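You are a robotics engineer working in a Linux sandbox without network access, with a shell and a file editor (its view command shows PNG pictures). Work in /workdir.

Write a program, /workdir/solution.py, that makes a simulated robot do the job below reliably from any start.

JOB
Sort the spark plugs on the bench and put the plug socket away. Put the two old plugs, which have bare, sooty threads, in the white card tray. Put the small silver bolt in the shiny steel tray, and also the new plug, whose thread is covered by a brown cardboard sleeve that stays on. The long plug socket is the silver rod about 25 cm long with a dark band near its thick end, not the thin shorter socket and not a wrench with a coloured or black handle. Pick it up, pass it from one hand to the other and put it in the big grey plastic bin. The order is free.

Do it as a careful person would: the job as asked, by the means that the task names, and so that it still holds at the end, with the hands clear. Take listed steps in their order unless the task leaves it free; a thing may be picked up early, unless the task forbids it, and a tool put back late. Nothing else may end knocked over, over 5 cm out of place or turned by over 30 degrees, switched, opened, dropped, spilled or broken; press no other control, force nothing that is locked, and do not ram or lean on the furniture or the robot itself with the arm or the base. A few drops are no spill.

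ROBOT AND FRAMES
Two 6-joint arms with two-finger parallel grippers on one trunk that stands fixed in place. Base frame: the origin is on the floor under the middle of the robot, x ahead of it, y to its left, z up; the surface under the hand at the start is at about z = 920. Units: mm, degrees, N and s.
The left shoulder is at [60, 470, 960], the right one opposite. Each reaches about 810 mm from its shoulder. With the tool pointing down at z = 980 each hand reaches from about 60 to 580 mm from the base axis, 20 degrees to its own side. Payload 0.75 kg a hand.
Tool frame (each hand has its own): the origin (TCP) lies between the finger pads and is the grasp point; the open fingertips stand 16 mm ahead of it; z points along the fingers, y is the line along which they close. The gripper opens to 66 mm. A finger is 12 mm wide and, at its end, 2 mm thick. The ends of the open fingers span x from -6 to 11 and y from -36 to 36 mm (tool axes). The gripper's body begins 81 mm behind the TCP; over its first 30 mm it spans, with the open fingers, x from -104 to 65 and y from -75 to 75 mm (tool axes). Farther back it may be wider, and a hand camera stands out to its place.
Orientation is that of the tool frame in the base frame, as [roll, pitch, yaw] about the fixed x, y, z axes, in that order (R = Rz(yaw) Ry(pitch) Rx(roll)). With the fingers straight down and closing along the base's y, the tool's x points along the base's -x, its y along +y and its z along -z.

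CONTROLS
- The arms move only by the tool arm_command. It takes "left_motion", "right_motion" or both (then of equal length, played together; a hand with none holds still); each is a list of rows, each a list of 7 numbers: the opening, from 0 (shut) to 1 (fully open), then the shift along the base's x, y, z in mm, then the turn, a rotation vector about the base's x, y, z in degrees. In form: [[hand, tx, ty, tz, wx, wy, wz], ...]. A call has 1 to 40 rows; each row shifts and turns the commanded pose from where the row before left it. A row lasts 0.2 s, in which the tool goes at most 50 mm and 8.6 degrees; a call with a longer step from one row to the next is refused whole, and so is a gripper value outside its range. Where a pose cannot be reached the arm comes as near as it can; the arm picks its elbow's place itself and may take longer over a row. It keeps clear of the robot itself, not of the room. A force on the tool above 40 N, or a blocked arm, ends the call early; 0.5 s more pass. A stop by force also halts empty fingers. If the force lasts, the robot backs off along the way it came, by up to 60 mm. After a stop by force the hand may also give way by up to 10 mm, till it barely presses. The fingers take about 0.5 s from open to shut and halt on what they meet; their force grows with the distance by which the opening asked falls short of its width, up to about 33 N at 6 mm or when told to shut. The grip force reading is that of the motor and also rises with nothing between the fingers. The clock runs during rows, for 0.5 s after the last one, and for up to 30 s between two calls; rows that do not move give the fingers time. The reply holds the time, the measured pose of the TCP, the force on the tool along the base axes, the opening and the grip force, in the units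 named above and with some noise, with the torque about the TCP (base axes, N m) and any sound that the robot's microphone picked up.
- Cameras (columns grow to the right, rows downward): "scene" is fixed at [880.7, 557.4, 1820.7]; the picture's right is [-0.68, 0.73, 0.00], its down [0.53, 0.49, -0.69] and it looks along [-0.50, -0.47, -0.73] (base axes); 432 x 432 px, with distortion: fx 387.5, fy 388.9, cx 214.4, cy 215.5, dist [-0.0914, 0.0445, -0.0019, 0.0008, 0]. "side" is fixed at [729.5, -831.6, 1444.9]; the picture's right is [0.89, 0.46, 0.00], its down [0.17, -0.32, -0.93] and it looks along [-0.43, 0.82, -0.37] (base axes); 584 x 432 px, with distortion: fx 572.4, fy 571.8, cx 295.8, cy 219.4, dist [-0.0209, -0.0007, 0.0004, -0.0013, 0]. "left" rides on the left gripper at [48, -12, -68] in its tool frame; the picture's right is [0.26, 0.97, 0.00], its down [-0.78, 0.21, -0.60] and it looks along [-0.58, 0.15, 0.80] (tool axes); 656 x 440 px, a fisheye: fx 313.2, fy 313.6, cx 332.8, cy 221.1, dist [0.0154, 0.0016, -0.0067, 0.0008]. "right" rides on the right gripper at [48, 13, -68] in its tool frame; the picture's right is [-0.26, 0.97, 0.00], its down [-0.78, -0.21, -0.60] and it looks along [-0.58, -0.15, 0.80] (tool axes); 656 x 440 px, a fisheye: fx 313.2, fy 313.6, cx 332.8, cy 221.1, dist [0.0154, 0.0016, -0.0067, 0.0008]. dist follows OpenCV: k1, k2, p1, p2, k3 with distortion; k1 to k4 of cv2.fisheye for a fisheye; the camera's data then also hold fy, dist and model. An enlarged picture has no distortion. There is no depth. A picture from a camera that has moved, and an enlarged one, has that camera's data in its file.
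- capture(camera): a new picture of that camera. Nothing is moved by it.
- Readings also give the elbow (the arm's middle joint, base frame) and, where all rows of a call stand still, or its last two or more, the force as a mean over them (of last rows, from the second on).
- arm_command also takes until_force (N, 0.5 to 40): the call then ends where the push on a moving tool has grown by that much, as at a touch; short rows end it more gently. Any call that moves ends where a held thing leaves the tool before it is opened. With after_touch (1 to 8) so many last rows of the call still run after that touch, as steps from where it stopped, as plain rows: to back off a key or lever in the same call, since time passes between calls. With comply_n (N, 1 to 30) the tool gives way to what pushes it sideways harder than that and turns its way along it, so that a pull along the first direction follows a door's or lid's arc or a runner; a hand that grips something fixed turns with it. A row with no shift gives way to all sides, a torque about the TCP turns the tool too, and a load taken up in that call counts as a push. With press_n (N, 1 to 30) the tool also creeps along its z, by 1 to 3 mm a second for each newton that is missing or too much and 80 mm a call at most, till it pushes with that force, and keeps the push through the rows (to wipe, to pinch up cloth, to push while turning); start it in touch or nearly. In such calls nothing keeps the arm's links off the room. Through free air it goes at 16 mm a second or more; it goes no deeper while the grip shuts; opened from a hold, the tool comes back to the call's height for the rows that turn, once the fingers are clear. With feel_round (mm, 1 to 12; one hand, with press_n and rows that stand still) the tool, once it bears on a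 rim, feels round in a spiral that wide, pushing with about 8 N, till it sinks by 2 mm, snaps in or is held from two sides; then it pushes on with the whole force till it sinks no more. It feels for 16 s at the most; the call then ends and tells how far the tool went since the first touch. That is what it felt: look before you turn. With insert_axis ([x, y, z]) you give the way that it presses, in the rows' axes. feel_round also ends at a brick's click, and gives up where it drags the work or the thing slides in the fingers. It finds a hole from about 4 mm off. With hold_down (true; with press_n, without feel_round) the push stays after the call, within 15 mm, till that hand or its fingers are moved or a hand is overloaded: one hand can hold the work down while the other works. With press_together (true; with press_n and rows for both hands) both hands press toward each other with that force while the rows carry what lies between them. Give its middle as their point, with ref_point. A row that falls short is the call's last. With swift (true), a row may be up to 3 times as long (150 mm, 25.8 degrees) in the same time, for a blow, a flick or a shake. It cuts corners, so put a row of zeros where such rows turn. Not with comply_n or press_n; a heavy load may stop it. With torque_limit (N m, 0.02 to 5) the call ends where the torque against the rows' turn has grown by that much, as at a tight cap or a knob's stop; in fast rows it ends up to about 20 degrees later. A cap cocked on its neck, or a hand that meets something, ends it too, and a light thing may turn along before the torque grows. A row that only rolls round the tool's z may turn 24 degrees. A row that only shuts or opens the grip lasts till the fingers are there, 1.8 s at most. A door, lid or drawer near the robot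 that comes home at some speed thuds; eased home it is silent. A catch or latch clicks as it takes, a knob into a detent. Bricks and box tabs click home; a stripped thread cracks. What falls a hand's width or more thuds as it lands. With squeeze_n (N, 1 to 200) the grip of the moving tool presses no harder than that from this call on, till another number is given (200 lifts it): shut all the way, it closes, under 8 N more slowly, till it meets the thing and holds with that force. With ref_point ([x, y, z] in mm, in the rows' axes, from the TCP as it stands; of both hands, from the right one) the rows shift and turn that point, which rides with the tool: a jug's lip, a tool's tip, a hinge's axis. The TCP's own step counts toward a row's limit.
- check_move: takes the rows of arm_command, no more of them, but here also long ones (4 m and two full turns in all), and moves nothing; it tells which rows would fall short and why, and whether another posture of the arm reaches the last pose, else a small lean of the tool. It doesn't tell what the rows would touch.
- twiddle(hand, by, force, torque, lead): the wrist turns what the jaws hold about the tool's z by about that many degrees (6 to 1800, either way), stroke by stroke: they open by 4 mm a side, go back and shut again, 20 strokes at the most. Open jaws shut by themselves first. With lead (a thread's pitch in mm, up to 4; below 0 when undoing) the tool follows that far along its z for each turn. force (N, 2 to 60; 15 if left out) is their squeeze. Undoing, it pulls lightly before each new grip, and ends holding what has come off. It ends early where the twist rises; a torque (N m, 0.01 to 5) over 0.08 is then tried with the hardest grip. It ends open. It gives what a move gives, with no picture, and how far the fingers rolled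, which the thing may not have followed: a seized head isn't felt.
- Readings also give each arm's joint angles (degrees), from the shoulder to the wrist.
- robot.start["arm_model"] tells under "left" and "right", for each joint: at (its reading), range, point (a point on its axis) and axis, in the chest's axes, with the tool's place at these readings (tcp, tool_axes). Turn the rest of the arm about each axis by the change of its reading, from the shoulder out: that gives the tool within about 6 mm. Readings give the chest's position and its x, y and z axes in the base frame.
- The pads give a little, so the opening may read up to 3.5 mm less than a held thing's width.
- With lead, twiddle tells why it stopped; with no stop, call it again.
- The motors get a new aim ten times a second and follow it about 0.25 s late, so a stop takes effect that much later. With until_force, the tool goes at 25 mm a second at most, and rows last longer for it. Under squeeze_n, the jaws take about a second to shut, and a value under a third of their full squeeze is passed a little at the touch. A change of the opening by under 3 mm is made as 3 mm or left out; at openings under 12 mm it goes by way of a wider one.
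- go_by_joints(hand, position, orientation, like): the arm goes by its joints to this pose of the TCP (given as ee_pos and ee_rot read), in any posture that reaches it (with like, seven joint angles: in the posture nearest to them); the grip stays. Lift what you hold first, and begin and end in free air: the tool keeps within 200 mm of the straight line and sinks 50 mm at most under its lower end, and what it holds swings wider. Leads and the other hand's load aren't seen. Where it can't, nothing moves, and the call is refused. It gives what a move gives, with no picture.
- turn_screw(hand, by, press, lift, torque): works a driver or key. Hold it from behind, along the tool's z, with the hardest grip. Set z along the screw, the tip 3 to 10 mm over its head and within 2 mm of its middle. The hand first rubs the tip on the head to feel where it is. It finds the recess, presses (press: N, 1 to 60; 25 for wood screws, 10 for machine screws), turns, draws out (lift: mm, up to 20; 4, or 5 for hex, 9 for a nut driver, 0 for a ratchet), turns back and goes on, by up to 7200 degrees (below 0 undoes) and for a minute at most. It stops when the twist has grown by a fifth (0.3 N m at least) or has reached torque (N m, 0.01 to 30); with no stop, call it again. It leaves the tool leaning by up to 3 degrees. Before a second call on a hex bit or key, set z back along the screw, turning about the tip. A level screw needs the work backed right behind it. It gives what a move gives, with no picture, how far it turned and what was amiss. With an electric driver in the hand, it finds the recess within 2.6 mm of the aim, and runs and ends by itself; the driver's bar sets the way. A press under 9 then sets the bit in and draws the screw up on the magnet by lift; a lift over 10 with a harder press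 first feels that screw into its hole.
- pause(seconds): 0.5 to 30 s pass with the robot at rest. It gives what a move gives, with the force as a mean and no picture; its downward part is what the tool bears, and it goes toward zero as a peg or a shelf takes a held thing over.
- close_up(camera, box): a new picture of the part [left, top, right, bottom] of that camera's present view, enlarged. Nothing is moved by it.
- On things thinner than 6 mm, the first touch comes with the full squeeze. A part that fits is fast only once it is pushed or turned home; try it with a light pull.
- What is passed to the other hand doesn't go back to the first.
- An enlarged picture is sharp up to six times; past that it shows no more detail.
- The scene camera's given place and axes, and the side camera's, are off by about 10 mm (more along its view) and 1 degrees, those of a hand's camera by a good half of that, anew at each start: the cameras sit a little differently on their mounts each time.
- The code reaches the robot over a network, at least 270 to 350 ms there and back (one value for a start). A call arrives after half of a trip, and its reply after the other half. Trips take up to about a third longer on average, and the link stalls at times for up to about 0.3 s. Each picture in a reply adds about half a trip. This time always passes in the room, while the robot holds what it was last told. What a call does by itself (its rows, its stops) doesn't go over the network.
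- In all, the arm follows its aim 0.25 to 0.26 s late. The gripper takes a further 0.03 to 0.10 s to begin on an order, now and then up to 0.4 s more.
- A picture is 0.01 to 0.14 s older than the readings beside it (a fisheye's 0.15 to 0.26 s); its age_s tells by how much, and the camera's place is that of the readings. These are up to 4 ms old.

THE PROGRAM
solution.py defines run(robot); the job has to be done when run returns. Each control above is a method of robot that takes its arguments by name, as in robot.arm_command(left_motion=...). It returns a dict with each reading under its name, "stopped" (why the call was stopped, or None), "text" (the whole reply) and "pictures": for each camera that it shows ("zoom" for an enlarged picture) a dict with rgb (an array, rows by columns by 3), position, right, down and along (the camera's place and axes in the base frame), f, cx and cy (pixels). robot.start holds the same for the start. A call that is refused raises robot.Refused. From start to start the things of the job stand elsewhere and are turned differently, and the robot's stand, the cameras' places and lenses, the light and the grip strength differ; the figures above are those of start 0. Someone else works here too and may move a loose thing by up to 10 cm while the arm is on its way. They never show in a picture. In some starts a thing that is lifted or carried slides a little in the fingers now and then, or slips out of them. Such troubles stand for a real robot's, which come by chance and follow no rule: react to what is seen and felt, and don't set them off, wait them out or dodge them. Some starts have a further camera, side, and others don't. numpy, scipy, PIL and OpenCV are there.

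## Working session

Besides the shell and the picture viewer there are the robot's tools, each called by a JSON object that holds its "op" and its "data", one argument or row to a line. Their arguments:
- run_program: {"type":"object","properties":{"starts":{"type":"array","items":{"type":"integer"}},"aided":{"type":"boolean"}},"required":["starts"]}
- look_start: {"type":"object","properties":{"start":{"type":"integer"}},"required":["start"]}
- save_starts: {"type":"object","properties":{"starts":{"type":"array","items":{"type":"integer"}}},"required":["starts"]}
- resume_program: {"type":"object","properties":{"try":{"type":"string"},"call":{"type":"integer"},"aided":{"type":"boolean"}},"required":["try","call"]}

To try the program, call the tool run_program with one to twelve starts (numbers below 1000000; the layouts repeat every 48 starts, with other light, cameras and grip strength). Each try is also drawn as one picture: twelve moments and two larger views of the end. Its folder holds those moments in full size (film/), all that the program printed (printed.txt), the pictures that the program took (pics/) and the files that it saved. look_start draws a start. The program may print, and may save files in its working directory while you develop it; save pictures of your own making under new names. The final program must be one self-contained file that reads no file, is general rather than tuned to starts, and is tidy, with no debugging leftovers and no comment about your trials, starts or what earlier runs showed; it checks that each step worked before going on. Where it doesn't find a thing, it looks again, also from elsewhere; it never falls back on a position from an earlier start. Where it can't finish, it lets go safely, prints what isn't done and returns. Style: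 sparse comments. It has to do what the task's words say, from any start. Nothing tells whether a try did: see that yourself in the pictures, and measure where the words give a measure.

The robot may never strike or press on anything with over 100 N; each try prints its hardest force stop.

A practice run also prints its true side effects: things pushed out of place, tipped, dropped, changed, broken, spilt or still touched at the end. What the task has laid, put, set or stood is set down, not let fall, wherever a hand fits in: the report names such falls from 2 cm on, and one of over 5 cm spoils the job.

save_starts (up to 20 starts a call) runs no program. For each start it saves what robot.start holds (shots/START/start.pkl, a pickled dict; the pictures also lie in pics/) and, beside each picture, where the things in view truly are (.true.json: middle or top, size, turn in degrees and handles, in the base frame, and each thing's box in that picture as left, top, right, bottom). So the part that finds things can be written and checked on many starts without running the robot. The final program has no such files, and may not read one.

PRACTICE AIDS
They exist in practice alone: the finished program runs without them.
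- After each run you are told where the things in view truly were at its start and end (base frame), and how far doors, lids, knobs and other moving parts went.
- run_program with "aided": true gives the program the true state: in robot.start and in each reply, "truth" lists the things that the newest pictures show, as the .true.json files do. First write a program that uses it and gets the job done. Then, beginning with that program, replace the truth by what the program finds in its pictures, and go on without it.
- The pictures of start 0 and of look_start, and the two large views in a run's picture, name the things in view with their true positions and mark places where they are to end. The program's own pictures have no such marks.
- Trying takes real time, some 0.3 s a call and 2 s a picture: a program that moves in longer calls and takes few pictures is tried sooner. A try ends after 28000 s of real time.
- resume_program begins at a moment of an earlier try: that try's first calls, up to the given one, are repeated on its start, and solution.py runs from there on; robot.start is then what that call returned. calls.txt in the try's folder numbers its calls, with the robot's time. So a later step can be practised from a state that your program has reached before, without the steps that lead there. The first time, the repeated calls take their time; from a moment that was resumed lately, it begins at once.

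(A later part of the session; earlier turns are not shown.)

```bash
cd /workdir/dev; cat p1_geometry.py p2_camera.py
```

```text
"""Sorts the spark plugs and the bolt into their trays, hands the plug socket over and lays it in the bin.

Units are mm and degrees; poses are 4 x 4 matrices in the base frame unless a name says otherwise.
"""
import collections
import copy
import itertools

import cv2
import numpy as np
from scipy.spatial import cKDTree
from scipy.spatial.transform import Rotation

BENCH = 920.0
UP = np.array([0.0, 0.0, 1.0])
SIDE = {'left': 1.0, 'right': -1.0}
OTHER = {'left': 'right', 'right': 'left'}
SHOULDER = {hand: np.array([60.0, 470.0 * side, 960.0]) for hand, side in SIDE.items()}
UPPER_ARM, FOREARM, WRIST = np.array([60.0, 0.0, 300.0]), 300.0, 200.0
JOINT_LOW = np.array([-120.0, -95.0, 28.0, -160.0, 10.0, -166.0])
JOINT_HIGH = np.array([120.0, 65.0, 168.0, 160.0, 120.0, 166.0])
STRETCHED = 46.0  # with the elbow straighter than this, joint friction can read as an overload
FULL_OPEN = 66.0
PAD = np.array([3.0, 0.0, 16.0])  # midway between the fingertips, in the tool frame


class Trouble(Exception):
    """A step didn't work out."""


class Stopped(Trouble):
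    """A move ended early."""


class OutOfReach(Trouble):
    """No plan gets the hand to where it has to go."""


# ---------------------------------------------------------------- geometry

def turn(axis, angle):
    """Rotation matrices about the coordinate axis 0, 1 or 2."""
    a = np.radians(angle)
    i, j = (axis + 1) % 3, (axis + 2) % 3
    R = np.zeros(np.shape(a) + (3, 3))
    R[..., axis, axis] = 1
    R[..., i, i] = R[..., j, j] = np.cos(a)
    R[..., j, i], R[..., i, j] = np.sin(a), -np.sin(a)
    return R


def pose(R=np.eye(3), p=(0, 0, 0)):
    T = np.zeros(np.broadcast_shapes(np.shape(R)[:-2], np.shape(p)[:-1]) + (4, 4))
    T[..., :3, :3], T[..., :3, 3], T[..., 3, 3] = R, p, 1
    return T


def inverse(T):
    R = np.swapaxes(T[..., :3, :3], -1, -2)
    return pose(R, -(R @ T[..., :3, 3:])[..., 0])


def carry(T, points):
    return np.asarray(points, float) @ np.swapaxes(T[..., :3, :3], -1, -2) + T[..., None, :3, 3]


def shifted(T, step):
    return pose(T[..., :3, :3], T[..., :3, 3] + step)


def spin(vector):
    return Rotation.from_rotvec(vector, degrees=True).as_matrix()


def nudged(T, change):
    """T shifted by change[:3] and turned about its own origin by change[3:]."""
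    return pose(spin(change[..., 3:]) @ T[..., :3, :3], T[..., :3, 3] + change[..., :3])


def between(A, B):
    """The shift and rotation vector that lead from A to B."""
    twist = Rotation.from_matrix(B[:3, :3] @ A[:3, :3].T).as_rotvec(degrees=True)
    return np.r_[B[:3, 3] - A[:3, 3], twist]


def length(v):
    return np.linalg.norm(v, axis=-1)


def ramp(value, low, high):
    return np.clip((value - low) / (high - low), 0, 1)


def forward(q):
    """The tool's pose and the elbow's place, relative to the shoulder."""
    heading = turn(2, q[..., 0])
    elbow = heading @ turn(1, q[..., 1]) @ UPPER_ARM
    fore = heading @ turn(1, q[..., 1] + q[..., 2])
    R = fore @ turn(2, q[..., 3]) @ turn(1, q[..., 4]) @ turn(2, q[..., 5])
    return pose(R, elbow + FOREARM * fore[..., 2] + WRIST * R[..., 2]), elbow


def backward(T):
    """Joint angles for a tool pose relative to the shoulder; where it is too far, the elbow is out of range."""
    w = T[..., :3, 3] - WRIST * T[..., :3, 2]
    a, b, d = length(UPPER_ARM), FOREARM, length(w)
    heading = np.degrees(np.arctan2(w[..., 1], w[..., 0]))
    slope = np.arctan2(length(w[..., :2]), w[..., 2])
    upper = slope - np.arccos(np.clip((a * a + d * d - b * b) / (2 * a * d), -1, 1))
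    fore = np.degrees(slope + np.arccos(np.clip((b * b + d * d - a * a) / (2 * b * d), -1, 1)))
    shoulder = np.degrees(upper - np.arctan2(UPPER_ARM[0], UPPER_ARM[2]))
    M = turn(1, -fore) @ turn(2, -heading) @ T[..., :3, :3]
    wrist = np.degrees([np.arctan2(M[..., 1, 2], M[..., 0, 2]), np.arccos(np.clip(M[..., 2, 2], -1, 1)),
                        np.arctan2(M[..., 2, 1], -M[..., 2, 0])])
    return np.stack([heading, shoulder, fore - shoulder - 0.3 * np.maximum(d - a - b, 0), *wrist], -1)


def along_path(corners, stride):
    """Joint angles along straight legs between corners, at most about a stride apart at the tool."""
    path = []
    for a, b in zip(corners, corners[1:]):
        tools = forward(np.linspace(a, b, 9))[0]
        longest = max(length(np.diff(tools[:, :3, 3], axis=0)).max() * 8 / stride, length(b - a) / 7, 1e-3)
        path += list(np.linspace(a, b, int(np.ceil(longest)) + 1)[1:])
    return path


def joint_room(q):
    return np.minimum(q - JOINT_LOW, JOINT_HIGH - q).min(-1)


def evolve(score, seeds, spread, rng, rounds=10, brood=30, shrink=0.08):
    """Improves each seed by a narrowing random search; returns them with their scores, best first."""
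    X = np.array(seeds, float)
    for k in np.geomspace(1, shrink, rounds):
        Y = X[:, None] + rng.normal(size=(len(X), brood, X.shape[1])) * spread * k
        Y[:, 0] = X
        marks = score(Y.reshape(-1, X.shape[1])).reshape(len(X), brood)
        X, best = Y[np.arange(len(X)), marks.argmax(1)], marks.max(1)
    order = np.argsort(-best)
    return X[order], best[order]


def in_batches(function, X, size=3000):
    return np.concatenate([function(X[i:i + size]) for i in range(0, len(X), size)])


# ---------------------------------------------------------------- pictures

def blur(image, sigma):
    return cv2.GaussianBlur(image, (0, 0), sigma)


def shrunk(mask, size):
    return cv2.erode(mask.astype(np.uint8), np.ones((size, size))) > 0


def stated_pose(picture):
    axes = np.stack([picture['right'], picture['down'], picture['along']], 1)
    return pose(Rotation.from_matrix(axes).as_matrix(), picture['position'])


def project(picture, eye, points):
    d = (np.asarray(points, float) - eye[:3, 3]) @ eye[:3, :3]
    x, y, z = d[..., 0], d[..., 1], d[..., 2]
    k = picture.get('dist')
    if picture.get('model') == 'fisheye':
        r = np.hypot(x, y) + 1e-9
        angle = np.arctan2(r, z)
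        t = np.minimum(angle ** 2, 1.7)
        gain = angle * (1 + t * (k[0] + t * (k[1] + t * (k[2] + t * k[3])))) / r
        u, v = x * gain, y * gain
    else:
        u, v = x / np.maximum(z, 1), y / np.maximum(z, 1)
        if k is not None:
            t = np.minimum(u * u + v * v, 1)
            gain = 1 + t * (k[0] + t * (k[1] + t * k[4]))
            u, v = (u * gain + 2 * k[2] * u * v + k[3] * (t + 2 * u * u),
                    v * gain + 2 * k[3] * u * v + k[2] * (t + 2 * v * v))
    pixels = np.stack([picture['f'] * u + picture['cx'], picture.get('fy', picture['f']) * v + picture['cy']], -1)
    return np.clip(pixels, -2e4, 2e4).astype(np.float32)


def stitch(tiles):
    """One large picture out of close-ups of a fixed camera."""
    f = float(np.median([t['f'] for t in tiles]))
    corners = np.array([(np.array([[0, 0], t['rgb'].shape[1::-1]]) - [t['cx'], t['cy']]) * f / t['f'] for t in tiles])
    low = corners.min((0, 1))
    size = tuple(int(n) for n in corners.max((0, 1)) - low)
    total = np.zeros(size[::-1] + (4,), np.float32)
    for tile, (corner, _) in zip(tiles, corners):
        layer = np.dstack([tile['rgb'], np.ones(tile['rgb'].shape[:2])]).astype(np.float32)
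        total += cv2.warpAffine(layer, np.c_[np.eye(2) * f / tile['f'], corner - low], size)
    rgb = (total[..., :3] / np.maximum(total[..., 3:], 1e-3)).astype(np.uint8)
    return {'rgb': rgb, 'f': f, 'cx': -low[0], 'cy': -low[1], 'covered': total[..., 3] > 0.5}


class Grid:
    """A rectangle of the bench, sampled with rows along x and columns along y."""

    def __init__(self, low, high, step):
        self.low, self.step = np.array(low, float), step
        axes = [np.arange(a, b, step) for a, b in zip(low, high)]
        self.xy = np.stack(np.meshgrid(*axes, indexing='ij'), -1)

    def points(self, height=0.0):
        return np.dstack([self.xy, np.full(self.xy.shape[:2], BENCH + height)])

    def read(self, layer, xy):
        index = ((xy - self.low) / self.step).astype(np.float32)
        return cv2.remap(layer, index[..., 1], index[..., 0], cv2.INTER_LINEAR, borderMode=cv2.BORDER_REPLICATE)


class View:
    """A picture with its camera's pose, as brightness, yellowness and redness relative to the bench's wood."""

    def __init__(self, picture, eye, hidden=()):
        self.picture, self.eye = picture, eye
        rgb = np.log(blur(picture['rgb'].astype(np.float32), 0.7) + 6)
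        rows, columns = np.indices(rgb.shape[:2])
        self.seen = np.array(picture.get('covered', rows >= 0), np.uint8)
        if picture.get('model') == 'fisheye':
            self.seen[np.hypot(columns - picture['cx'], rows - picture['cy']) > 1.04 * picture['f']] = 0
        self.seen = self.around(hidden)
        light, yellow, red = rgb.mean(-1), rgb[..., 0] - rgb[..., 2], rgb[..., 0] - rgb[..., 1]
        woody = (self.seen > 0) & (yellow > 0.15) & (red > -0.02) & (red < 0.65 * yellow) & (light > 3.9)
        if woody.sum() < 500:
            woody = rows >= 0
        for _ in range(2):
            tone = [np.median(layer[woody][::5]) for layer in (light, yellow, red)]
            woody &= yellow >= min(0.7 * tone[1], tone[1])
        scale = max(tone[1], 0.25)
        off_hue = red - tone[2] - (yellow - tone[1]) * tone[2] / scale
        self.colour = np.dstack([light - tone[0], (yellow - tone[1]) / scale, off_hue]).astype(np.float32)

    def around(self, parts):
        seen = self.seen.copy()
        for part in parts:
            ahead = part[(part - self.eye[:3, 3]) @ self.eye[:3, 2] > 3]
            if len(ahead) > 2:
                cv2.fillConvexPoly(seen, cv2.convexHull(self.pixels(ahead).astype(np.int32)), 0)
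        return seen

    def without(self, parts):
        """The same view, blind where these convex parts show."""
        view = copy.copy(self)
        view.seen = self.around(parts)
        return view

    def into(self, hull, walls, floor):
        """The view into a container, with its floor taken for the bench."""
        view = self.without(walls)
        view.seen, view.eye = view.seen & ~self.around([hull]), inverse(floor) @ self.eye
        return view

    def pixels(self, points):
        return project(self.picture, self.eye, points)

    def flat(self, grid, height=0.0, coarsest=4.5, flattest=0.0):
        """The picture laid on a level plane; its fourth layer tells what was seen finely and steeply enough."""
        points = grid.points(height)
        pixels = self.pixels(points)
        colour, seen = (cv2.remap(layer, pixels, None, cv2.INTER_LINEAR) for layer in (self.colour, self.seen))
        distance, drop = length(points - self.eye[:3, 3]), self.eye[2, 3] - BENCH - height
        usable = (distance ** 2 < coarsest * self.picture['f'] * drop) & (drop > flattest * distance)
        return np.dstack([colour, seen * usable])


def wood_of(sheet):
    """How much each spot looks like bare bench, from 0 to 1."""
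    light, yellow, off_hue = sheet[..., 0], sheet[..., 1], sheet[..., 2]
    return (ramp(yellow, -0.6, -0.35) * ramp(light, -1.3, -0.9) * ramp(abs(off_hue), 0.16, 0.09)
            * ramp(yellow, 1.3, 0.9))


def grain_of(sheet, mask):
    """The wood's pattern as slopes along x and y, each scaled to its local strength."""
    weight = mask.astype(np.float32)

    def mean(layer, sigma):
        return blur(layer * weight, sigma) / (blur(weight, sigma) + 1e-4)

    pattern = mean(sheet[..., 0], 1.5) - mean(sheet[..., 0], 8)
    slopes = [g / np.sqrt(mean(g * g, 10) + 1e-6) for g in np.gradient(pattern)]
    return np.dstack(slopes) * shrunk(mask, 3)[..., None]


def ground_shift(points, centre):
    """How points laid on the bench move as the camera at centre shifts and turns."""
    ray = points - centre
    slide = np.zeros((len(points), 2, 3))
    slide[:, 0, 0] = slide[:, 1, 1] = 1
    slide[:, :, 2] = -ray[:, :2] / ray[:, 2:]
    return np.concatenate([slide, np.radians(np.cross(ray[:, None], slide))], 2)


def match_grain(view, chart, spread, rng):
    """Corrects a view's pose till its wood grain lies on the chart's; returns the fit and the points that share in it."""
    ahead = view.eye[:2, 3] + 130 * view.eye[:2, 2]
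    grid = Grid(ahead - 340, ahead + 340, 2.0)
    points = grid.points()

    def bare(sheet):
        return shrunk((wood_of(sheet) > 0.7) & (sheet[..., 3] > 0.99), 5)

    known = chart.flat(grid)
    known_bare, half = bare(known), 12
    known_grain = grain_of(known, known_bare)
    for reach in (int(10 + 7 * spread[3]), 7):
        sheet = view.flat(grid)
        mask = bare(sheet)
        grain, padded = grain_of(sheet, mask), np.pad(known_grain, ((reach, reach), (reach, reach), (0, 0)))
        starts = range(0, len(mask) - 2 * half, 16)
        cells = [(i, j) for i in starts for j in starts if mask[i:i + 2 * half, j:j + 2 * half].mean() > 0.35]
        if len(cells) < 5:
            return 0.0, None
        size = 2 * (half + reach)
        fits = np.array([cv2.matchTemplate(padded[i:i + size, j:j + size], grain[i:i + 2 * half, j:j + 2 * half],
                                           cv2.TM_CCORR) for i, j in cells]) / (8 * half ** 2)
        fits = np.pad(fits, ((0, 0), (1, 1), (1, 1)))
        shift = ground_shift(np.array([points[i + half, j + half] for i, j in cells]), view.eye[:3, 3]) / grid.step

        def score(X):
            index = np.rint(X @ shift.reshape(-1, 6).T).astype(int).reshape(len(X), -1, 2) + reach + 1
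            index = np.clip(index, 0, 2 * reach + 2)
            return fits[np.arange(len(cells)), index[..., 0], index[..., 1]].sum(1) - 0.05 * length(X / spread) ** 2

        seeds = rng.normal(size=(20000, 6)) * spread
        seeds = seeds[np.argsort(-in_batches(score, seeds))[:60]]
        view.eye = nudged(view.eye, evolve(score, seeds, spread / 2, rng, 14, 40)[0][0])
        spread = np.array([3, 3, 3, 0.7, 0.7, 0.7])
    for _ in range(4):
        sheet = view.flat(grid)
        mask = bare(sheet) & known_bare
        a, b = grain_of(sheet, mask), grain_of(known, mask)
        mask = shrunk(mask, 5)
        if mask.sum() < 1500:
            return 0.0, None
        slopes = np.stack([g[mask] for g in np.gradient((a + b) / 2, grid.step, axis=(0, 1))], -1)
        A = (slopes @ ground_shift(points[mask], view.eye[:3, 3])).reshape(-1, 6)
        miss = (a - b)[mask].ravel()
        weighted = A.T / (1 + miss ** 2)
        view.eye = nudged(view.eye, 1.4 * np.linalg.solve(weighted @ A + np.eye(6), weighted @ miss))
    return min(np.corrcoef(a[mask][:, k], b[mask][:, k])[0, 1] for k in (0, 1)), points[mask]


# ---------------------------------------------------------------- calibration

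def finger_edges():
    """Points on the outline of the open fingers' ends as the hand camera sees it, and the outline's direction."""
    points, ways = [], []
    for side in (1, -1):
        for a, b, count in (((-1.9, 33, 16), (-16.4, 36.9, -25), 10), ((7.9, 33, 16), (-1.9, 33, 16), 4),
                            ((13.5, 47.1, -12), (7.9, 35, 16), 8)):
            a, b = np.multiply(a, (1, side, 1)), np.multiply(b, (1, side, 1))
            points += list(np.linspace(a, b, count + 2)[1:-1])
            ways += [(b - a) * side / length(b - a)] * count
    return np.array(points), np.array(ways)


class Rig:
    """Where the hands and cameras truly are: their errors are fitted to all pictures matched so far."""
    SCENE_SPREAD = [10, 10, 10, 1, 1, 1]
    # joint zeros, the shoulder's place and turn, the camera's place and turn about the fingertips
    ARM_SPREAD = [0.7, 0.7, 0.7, 2, 2, 2, 2, 2, 2, 0.3, 0.3, 0.3, 0.6, 0.6, 1, 0.5, 0.5, 0.5]
    SPREAD = np.array(SCENE_SPREAD + 2 * ARM_SPREAD)

    def __init__(self, scene_picture):
        self.stated = stated_pose(scene_picture)
        self.errors = np.zeros(len(self.SPREAD))
        self.matches = {hand: [] for hand in SIDE}
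        self.mounts = {}
        for hand, s in SIDE.items():
            axes = [[0.256 * s, -0.7756, -0.577], [0.9667, 0.2054 * s, 0.1528 * s], [0, -0.5968, 0.8024]]
            self.mounts[hand] = pose(Rotation.from_matrix(axes).as_matrix(), [47.6, -12.5 * s, -68.1])

    def arm_errors(self, hand, errors=None):
        errors = self.errors if errors is None else errors
        return errors[6:24] if hand == 'left' else errors[24:]

    def scene(self, errors=None):
        return nudged(self.stated, (self.errors if errors is None else errors)[:6])

    def base(self, hand, errors=None):
        return nudged(pose(p=SHOULDER[hand]), self.arm_errors(hand, errors)[6:12])

    def tool(self, hand, q, errors=None):
        return self.base(hand, errors) @ forward(q + self.arm_errors(hand, errors)[:6])[0]

    def elbow(self, hand, q):
        return forward(q)[1] + SHOULDER[hand]

    def joints(self, hand, T):
        return backward(inverse(self.base(hand)) @ T) - self.arm_errors(hand)[:6]

    def eye(self, hand, q, errors=None):
        play = nudged(pose(p=PAD), self.arm_errors(hand, errors)[12:]) @ pose(p=-PAD)
        return self.tool(hand, q, errors) @ play @ self.mounts[hand]

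    def fit_mount(self, hand, pictures, rng):
        """Finds the camera's place on the hand from the outline of the open fingers; tells how well it shows."""
        light = blur(np.log(np.max([p['rgb'].mean(-1) for p in pictures], 0) + 10).astype(np.float32), 1.0)
        points, ways = finger_edges()

        def contrast(X, gap):
            u, ahead = (project(pictures[0], self.mounts[hand], p - X[:, None]) for p in (points, points + ways))
            normal = (ahead - u)[..., ::-1] * np.float32([-gap, gap]) / length(ahead - u)[..., None]
            outer, inner = (cv2.remap(light, v[..., 0], v[..., 1], cv2.INTER_LINEAR) for v in (u + normal, u - normal))
            return np.clip(np.exp(outer) - np.exp(inner), -30, 25 * gap).mean(1) / (25 * gap)

        seeds = rng.normal(size=(6000, 3)) * [6, 5, 9]
        seeds = seeds[np.argsort(-contrast(seeds, 5))[:10]]
        seeds, marks = evolve(lambda X: contrast(X, 3), seeds, np.array([1.5, 1.5, 2.5]), rng)
        found = evolve(lambda X: contrast(X, 1.2), seeds[:3], np.array([0.6, 0.6, 1.0]), rng)[0][0]
        if marks[0] > 0.45:
            self.mounts[hand] = shifted(self.mounts[hand], found)
        return marks[0]

    def misses(self, hand, errors):
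        q, from_hand, from_scene, slack = (np.array(column) for column in zip(*self.matches[hand]))

        def on_bench(eye, rays):
            centre = eye[..., None, :3, 3]
            rays = carry(eye, rays) - centre
            return centre[..., :2] + rays[..., :2] * (BENCH - centre[..., 2:]) / rays[..., 2:]

        return (on_bench(self.eye(hand, q, errors), from_hand) - on_bench(self.scene(errors), from_scene)) / slack

    def learn(self, hand, q, eye, scene, points, rng):
        """Takes in that the cameras at eye and scene both saw these bench points."""
        points = points[rng.choice(len(points), 16)]
        ray = points - eye[:3, 3]
        slack = 1.5 + 0.004 * length(ray) ** 2 / -ray[:, 2]
        self.matches[hand].append((q, carry(inverse(eye), points), carry(inverse(scene), points), slack[:, None]))

        def misses(errors):
            return np.concatenate([self.misses(h, errors).reshape(-1, 32) for h in SIDE if self.matches[h]])

        for _ in range(3):
            now = misses(self.errors)
            slopes = np.array([misses(self.errors + 0.01 * step) - now for step in np.diag(self.SPREAD)]) / 0.01
            trust = 1 / np.sqrt(1 + (now ** 2).mean(1, keepdims=True))
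            A, b = (slopes * trust).reshape(len(slopes), -1), (now * trust).ravel()
            self.errors -= self.SPREAD * np.linalg.solve(A @ A.T + np.eye(len(A)), A @ b + self.errors / self.SPREAD)
```

```bash
cd /workdir/dev; cat p3_things.py
```

```text
# ---------------------------------------------------------------- shapes of the robot

def loft(near, far, spacing=17):
    """Points on the skin of a body between two rectangles (z, x0, x1, y0, y1) of the tool frame."""
    near, far = np.array(near, float), np.array(far, float)
    levels = np.linspace(near, far, int(np.ceil(abs(far[0] - near[0]) / spacing)) + 1)
    points = []
    for i, (z, x0, x1, y0, y1) in enumerate(levels):
        xs, ys = (np.linspace(a, b, int(np.ceil(abs(b - a) / spacing)) + 1) for a, b in ((x0, x1), (y0, y1)))
        points += [(x, y, z) for x in xs for y in ys if i == 0 or x in (x0, x1) or y in (y0, y1)]
    return np.array(points)


FINGER = [loft((16, -2, 8, 0, 2), (-12, -12, 15, 2, 15), 10), loft((-12, -12, 15, 2, 15), (-38, -29, 26, 2, 27), 14),
          loft((-48, -29, 26, 2, 27), (-73, -22, 17, 2, 25))]
BODY = [loft((-73, -22, 17, -76, 76), (-102, -26, 21, -76, 76)),
        loft((-99, -42, 28, -55, 55), (-103, -42, 28, -55, 55), 24),
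        loft((-66, 46, 58, -24, 24), (-92, 38, 65, -24, 24)),
        loft((-92, -110, -95, -25, 25), (-114, -120, -62, -25, 25)),
        loft((-125, -100, 12, -25, 25), (-140, -72, 25, -32, 32), 24),
        loft((-165, -42, 32, -36, 36), (-218, -32, 32, -36, 36), 24)]


def fingers(opening):
    return [(part + [0, opening / 2, 0]) * [1, side, 1] for part in FINGER for side in (1, -1)]


def block(T, half):
    return carry(T, np.array([(x, y, z) for x in (-1, 1) for y in (-1, 1) for z in (-1, 1)]) * half)


def arm_parts(hand, tool, elbow, opening):
    """Convex pieces that cover one arm."""
    cube = block(pose(), 36)
    wrist = tool[:3, 3] - WRIST * tool[:3, 2]
    links = [(SHOULDER[hand] - 60 * UP, elbow), (elbow, wrist)]
    return ([carry(tool, part) for part in fingers(opening) + BODY]
            + [np.concatenate([cube + a, cube + b]) for a, b in links])


# ---------------------------------------------------------------- what the things look like

def strip(start, end, offsets, step=4):
    return np.array([(s, d, 90) for s in np.arange(start, end + 0.1, step) for d in offsets], float)


def flanks(start, end, offset, step=6):
    return strip(start, end, (-offset, offset), step)


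def outline(half_x, half_y, corner=8, step=10):
    """Points (x, y, direction of the normal) on a rectangle's sides."""
    xs, ys = (np.linspace(corner - h, h - corner, int(2 * h / step)) for h in (half_x, half_y))
    return np.array([(x, s * half_y, 90) for x in xs for s in (-1, 1)] + [(s * half_x, y, 0) for y in ys for s in (-1, 1)])


def plug_marks(look, start, end):
    z = [7]
    return [('white', z, strip(-35, -11, (-2, 2)), 1), ('wood', z, strip(-7, 12, (-3, 0, 3)), -1),
            ('wood', z, strip(-43, -39, [0]), -0.3), (look, z, strip(start, end, (-3, 3)), 2),
            (look, z, flanks(start, end, 15), -0.7), (look, z, strip(-35, -11, [0]), -0.5),
            ('wood', z, np.r_[flanks(-42, -14, 10), flanks(-6, 42, 14)], 1), ('wood', z, strip(-54, 54, [0], 108), 0.4),
            ('edge', z, np.r_[flanks(-36, -10, 6), flanks(-5, 42, 8)], 1)]


def contained_plug_marks(look, start, end):
    z = [7]
    return [('white', z, strip(-35, -11, (-2, 2)), 1), (look, z, strip(start, end, (-3, 3)), 2),
            (look, z, flanks(start, end, 15), -0.7), (look, z, strip(-35, -11, [0]), -0.5),
            ('busy', z, strip(-10, 18, (-6, 0, 6)), 1.2), ('busy', z, strip(-44, -14, (-3, 3)), 0.5),
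            ('edge', z, np.r_[flanks(-36, -10, 6), flanks(-5, 42, 8)], 2)]


def tray_marks(half_x, half_y, height, corner):
    top = [height]
    return [('grey', top, np.r_[outline(half_x - 5, half_y - 5, corner), outline(half_x - 25, half_y - 25)], 1),
            ('wood', [0, height], outline(half_x + 6, half_y + 6, corner), 1),
            ('edge', top, outline(half_x - 1, half_y - 1, corner), 1.5)]


def bin_marks():
    rim = outline(116, 73.5)
    front = rim[:, 0] == 116
    notch = rim[front & (abs(rim[:, 1]) < 55)]
    return [('grey', [69, 125], np.r_[outline(109, 67, step=16), outline(80, 40, step=24)], 1),
            ('grey', [0], outline(109, 67, step=16), 1),
            ('wood', [0, 125], outline(126, 83, step=16), 1), ('edge', [125], rim[~front], 2),
            ('edge', [125], notch, -0.6), ('edge', [69], notch, 0.6), ('edge', [125], notch * [-1, 1, 1], 0.5)]


class Kind:
    """size is half the length and half the width; marks are (look, heights, points, weight) in the thing's frame.

    hold is where along its axis it is gripped (from, best, to, leeway); at its shoulder the fingers would slide off.
    """

    def __init__(self, name, size, height, marks, sure, home=None, hold=None, shoulder=np.inf):
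        self.name, self.size, self.height, self.marks = name, np.array(size, float), height, marks
        self.sure, self.home, self.hold, self.shoulder = sure, home, hold, shoulder
        self.opening = 2 * size[1] + 19
        self.coarsest, self.flattest = min(4.5, 0.4 * size[1]), 0.52 if home else 0.2

    def contained(self, marks, sure):
        """Notes what it looks like on a container's floor."""
        self.inside = Kind(self.name, self.size, self.height, marks, sure, self.home, self.hold)


WHITE_TRAY = Kind('white tray', (70, 45), 30, tray_marks(70, 45, 30, 6) + [
    ('dark', [30], outline(64, 39), -0.5), ('white', [0, 30], outline(50, 28), 0.3)], 0.74)
STEEL_TRAY = Kind('steel tray', (75, 55), 25, tray_marks(75, 55, 25, 16), 0.76)
BIN = Kind('bin', (117.5, 75), 125, bin_marks(), 0.45)
BIN_FOOT, BIN_SLOPE = np.array([-102.0, 0.0, 13.0]), 17
OLD_PLUG = Kind('old plug', (46, 7.5), 7.5, plug_marks('dark', 24, 40), 0.75, WHITE_TRAY, (-29, 0, 28, 11), -13)
NEW_PLUG = Kind('new plug', (47, 7.5), 7.5, plug_marks('card', 18, 44), 0.72, STEEL_TRAY, (-29, -2, 1, 11), -13)
BOLT = Kind('bolt', (14, 4), 4.5, [
    ('grey', [5], np.r_[strip(-11, 11, [0], 2), flanks(-11, -8, 2.5, 3)], 2), ('dark', [5], strip(-11, 11, [0]), -0.5),
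    ('wood', [5], np.r_[flanks(-4, 14, 7.5, 3), flanks(-14, -6, 11, 4)], 1.2),
    ('wood', [5], strip(-19, 19, (-3, 3), 38), 0.8), ('clear', [5], outline(22, 15, 1, 2.5), 1.3),
    ('edge', [5], flanks(-3, 12, 3.5, 3), 0.7)], 0.78, STEEL_TRAY, (-8, -5, -2, 3))
SOCKET = Kind('plug socket', (125, 8), 9, [
    ('grey', [9], np.r_[strip(-115, 2, (-2, 2), 9), strip(68, 118, (-4, 4), 10)], 1.5),
    ('dark', [9], strip(12, 58, (-3, 3), 4.6), 1.2),
    ('dark', [9], np.r_[strip(-40, -10, [0], 10), strip(-2, 6, [0], 2), strip(64, 68, [0], 2), strip(80, 110, [0], 10)], -0.7),
    ('wood', [9], np.r_[flanks(-95, 0, 13, 12), flanks(12, 120, 18, 12)], 1),
    ('wood', [9], strip(-136, 136, (-4, 4), 272), 0.6),
    ('edge', [9], np.r_[flanks(-98, 4, 6.5, 10), flanks(14, 120, 9.5, 10)], 1)], 0.65, BIN, (-20, 5, 22, 22))
OLD_PLUG.contained(contained_plug_marks('dark', 24, 40), 0.6)
NEW_PLUG.contained(contained_plug_marks('wood', 18, 44), 0.6)
BOLT.contained([('busy', [5], np.r_[strip(-12, 12, (-2, 2), 3), flanks(-12, -6, 5, 3), flanks(-12, -7, 6, 2)], 2.5),
                ('busy', [5], np.r_[flanks(1, 16, 9.5, 3), flanks(-14, -4, 13, 3)], -1),
                ('busy', [5], strip(-22, 22, (-4, 0, 4), 44), -1), ('edge', [5], flanks(-3, 12, 3.2, 2), 1)], 0.66)
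SOCKET.contained([('dark', [9], strip(14, 54, (-3, 3), 5), 1), ('dark', [9], strip(72, 112, [0], 8), -0.5),
                  ('edge', [9], np.r_[flanks(-98, 4, 6, 10), flanks(14, 120, 9, 10)], 2)], 0.45)
WANTED = [BIN, WHITE_TRAY, STEEL_TRAY, SOCKET, NEW_PLUG, OLD_PLUG, OLD_PLUG, BOLT]


class Thing:
    """place is x, y and yaw; score tells how well it matched in the pictures, shown how much of it they showed."""

    def __init__(self, kind, place, within=None, score=1.0, shown=1.0):
        self.kind, self.place, self.within = kind, np.array(place, float), within
        self.score, self.shown, self.awaits, self.handled = score, shown, 0, False

    @property
    def axis(self):
        return self.floor(self.kind, self.within) @ shifted(self.frame, self.kind.height * UP)

    @staticmethod
    def floor(kind, container):
        """What takes a thing from lying on the bench to lying in a container: the plug socket lies aslant in the bin."""
        if container and container.kind is BIN and kind is SOCKET:
            foot = container.frame @ pose(p=BIN_FOOT)
            return foot @ pose(turn(1, -BIN_SLOPE)) @ pose(p=(BIN_FOOT[2] - kind.height) * UP) @ inverse(foot)
        return pose(p=2 * UP if container else 0 * UP)

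    @property
    def frame(self):
        return pose(turn(2, self.place[2]), [*self.place[:2], BENCH])

    def outside(self, xy):
        """How far points lie outside the footprint; below zero within it."""
        x, y, c, s = np.float32([*self.place[:2], *self.frame[:2, 0]])
        dx, dy = xy[..., 0] - x, xy[..., 1] - y
        return np.maximum(abs(c * dx + s * dy) - float(self.kind.size[0]), abs(c * dy - s * dx) - float(self.kind.size[1]))

    def hull(self, margin=0):
        middle = self.kind.height if self.kind.home else self.kind.height / 2
        return block(self.axis @ pose(p=(middle - self.kind.height) * UP), np.r_[self.kind.size, middle] + margin)

    def walls(self, eye, kind):
        """Convex pieces over those of a container's walls that may hide this kind of thing, or be taken for it."""
        x, y, z = *self.kind.size, self.kind.height / 2
        camera, pieces = carry(inverse(self.frame), [eye[:3, 3]])[0], []
        for a, b, half in ((1, 0, z / 2 if self.kind is BIN else z), (-1, 0, z), (0, 1, z), (0, -1, z)):
            if kind is not SOCKET or a * camera[0] > x or b * camera[1] > y:
                pieces.append(np.concatenate([
                    block(self.frame @ pose(p=(a * x, b * y, h)), (thick if a else x, thick if b else y, h))
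                    for thick, h in ((1, half), (13 if kind is BOLT else 1, 2))]))
        return pieces


class Evidence:
    """What several views together show on level planes over a grid, each look rated from -1 to 1."""

    def __init__(self, views, grid, kind):
        self.views, self.grid, self.kind, self.planes = views, grid, kind, {}

    def plane(self, height):
        if height not in self.planes:
            total, seen = 0, 0
            for view in self.views:
                sheet = view.flat(self.grid, height, self.kind.coarsest, self.kind.flattest)
                weight = shrunk(sheet[..., 3] > 0.9, 3)[..., None].astype(np.float32)
                total, seen = total + weight * self.looks(sheet), seen + weight
            layers = blur(total / np.maximum(seen, 1), 0.9)
            self.planes[height] = dict(zip(('wood', 'grey', 'white', 'dark', 'card', 'busy', 'edge0', 'edge45'),
                                           cv2.split(layers)), seen=np.minimum(seen[..., 0], 1))
        return self.planes[height]

    def looks(self, sheet):
        light, yellow = sheet[..., 0], sheet[..., 1]
        wood = wood_of(sheet)
        plain = ramp(yellow, -0.3, -0.6)
        grey = np.maximum(plain, ramp(light, -0.9, -1.3)) * ramp(yellow, -3.8, -3)
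        around = blur(yellow * wood, 25 / self.grid.step) / (blur(wood, 25 / self.grid.step) + 0.05)
        card = ramp(yellow - around, 0.1, 0.33) * ramp(light, -0.75, -0.45) * ramp(abs(sheet[..., 2]), 0.25, 0.15)
        classes = [wood * (1 - 0.5 * card), grey, plain * ramp(light, -0.25, 0.1), ramp(light, -0.6, -1.2), card]
        gx, gy = np.gradient(blur(np.dstack([light, 0.35 * np.clip(yellow, -2, 0.8)]), 0.8), axis=(0, 1))
        xx, yy, xy = (gx * gx).sum(-1), (gy * gy).sum(-1), (gx * gy).sum(-1)
        strength = xx + yy + 0.05 ** 2
        classes.append(ramp(blur(np.sqrt(xx + yy), 1.2 / self.grid.step) / self.grid.step, 0.012, 0.04))
        return np.dstack([2 * c - 1 for c in classes] + [(xx - yy) / strength, 2 * xy / strength]).astype(np.float32)

    def rate(self, marks, places, coverage=False):
        angle = np.radians(places[:, 2:3])
        c, s = np.cos(angle), np.sin(angle)
        total = 0
        for look, heights, points, weight in marks:
            x, y = points[:, 0], points[:, 1]
            xy = np.stack([places[:, 0:1] + c * x - s * y, places[:, 1:2] + s * x + c * y], -1)
            if coverage:
                value, weight = self.grid.read(self.plane(heights[-1])['seen'], xy), abs(weight)
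            elif look == 'edge':
                plane, twice = self.plane(heights[0]), 2 * (angle + np.radians(points[:, 2]))
                value = self.grid.read(plane['edge0'], xy) * np.cos(twice) + self.grid.read(plane['edge45'], xy) * np.sin(twice)
            elif look == 'clear':
                value = np.sort(self.grid.read(self.plane(heights[0])['wood'], xy), 1)[:, :2]
            else:
                value = np.max([self.grid.read(self.plane(z)[look], xy) for z in heights], 0)
            total = total + weight * value.mean(1)
        return total / sum(abs(mark[3]) for mark in marks)


def spot(kind, views, low, high, rng, within=None, facing=None):
    """The likeliest place of a kind of thing with its middle between low and high."""
    marks, reach = (kind.inside if within else kind).marks, length(kind.size)
    step = 3.5 if kind.home is None else 1.5
    coarse = Evidence(views, Grid(np.subtract(low, reach + 15), np.add(high, reach + 15), step), kind)
    plane = coarse.plane(marks[0][1][-1])
    xy = Grid(low, high, 2 * step).xy
    if within:
        usable = (coarse.grid.read(plane['seen'], xy) > 0.5) & (within.outside(xy) < -0.3 * kind.size[0])
    else:
        near_wood = coarse.grid.read(blur(np.maximum(plane['wood'], 0), 60 / step), xy)
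        usable = (coarse.grid.read(plane['wood'], xy) < 0.3) & (near_wood > 0.08)
    flips = [0, 180] if facing is None and (kind.home or kind is BIN) else [0]
    angles = (facing or 0) + np.arange(-90, flips[-1] + 90, min(3.4 * step / np.radians(reach), 15))
    seeds = np.array(np.broadcast_arrays(xy[usable][:, None, 0], xy[usable][:, None, 1], angles)).reshape(3, -1).T
    if not len(seeds):
        return Thing(kind, [*low, 0], within, 0, 0)
    for thinning, kept in ((5, 6000), (1, 600)):
        sparse = [(look, z, points[::thinning], weight) for look, z, points, weight in marks]
        seeds = seeds[np.argsort(-in_batches(lambda X: coarse.rate(sparse, X), seeds))[:kept]]
    spread = np.array([1.5 * step, 1.5 * step, 1.5 * step / np.radians(reach)])
    seeds = evolve(lambda X: coarse.rate(marks, X), apart(seeds, 24, 10, 20), spread, rng)[0]
    found = [settle(kind, views, seed + np.outer(flips, UP), step, rng, within) for seed in apart(seeds, 4, 15, 360)]
    return max(found, key=lambda thing: thing.score)


def settle(kind, views, seeds, spread, rng, within=None, inertia=0.0):
    """The thing that fits best near some places; inertia is what each mm from the first of them costs."""
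    marks, reach, seeds = (kind.inside if within else kind).marks, length(kind.size), np.array(seeds)
    grid = Grid(seeds[:, :2].min(0) - reach - 30, seeds[:, :2].max(0) + reach + 30, 0.8 if kind.home else 1.2)
    evidence = Evidence(views, grid, kind)
    spread = spread * np.array([1, 1, 1 / np.radians(reach)])
    best = evolve(lambda X: evidence.rate(marks, X) - inertia * length(X[:, :2] - seeds[0, :2]),
                  np.repeat(seeds, 3, 0), spread, rng, 14, shrink=0.05)[0][:1]
    shown = evidence.rate(marks, best, True)[0]
    thing = Thing(kind, best[0], within, evidence.rate(marks, best)[0] / max(shown, 0.7), shown)
    if kind.home and len(views) == 1:
        # the marks lie on its round back, which a slanting view shifts along its axis
        eye = carry(inverse(thing.frame), [views[0].eye[:3, 3]])[0]
        thing.place[:2] += 0.7 * kind.height * np.clip(eye[0] / length(eye[1:]), -1.6, 1.6) * thing.frame[:2, 0]
    return thing


def apart(places, count, distance, angle):
    """The first places that differ from each other by a distance or an angle."""
    kept = places[:1]
    for place in places[1:]:
        if len(kept) < count and ((length(kept[:, :2] - place[:2]) > distance)
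                                  | (abs((kept[:, 2] - place[2] + 180) % 360 - 180) > angle)).all():
            kept = np.vstack([kept, place])
    return kept
```

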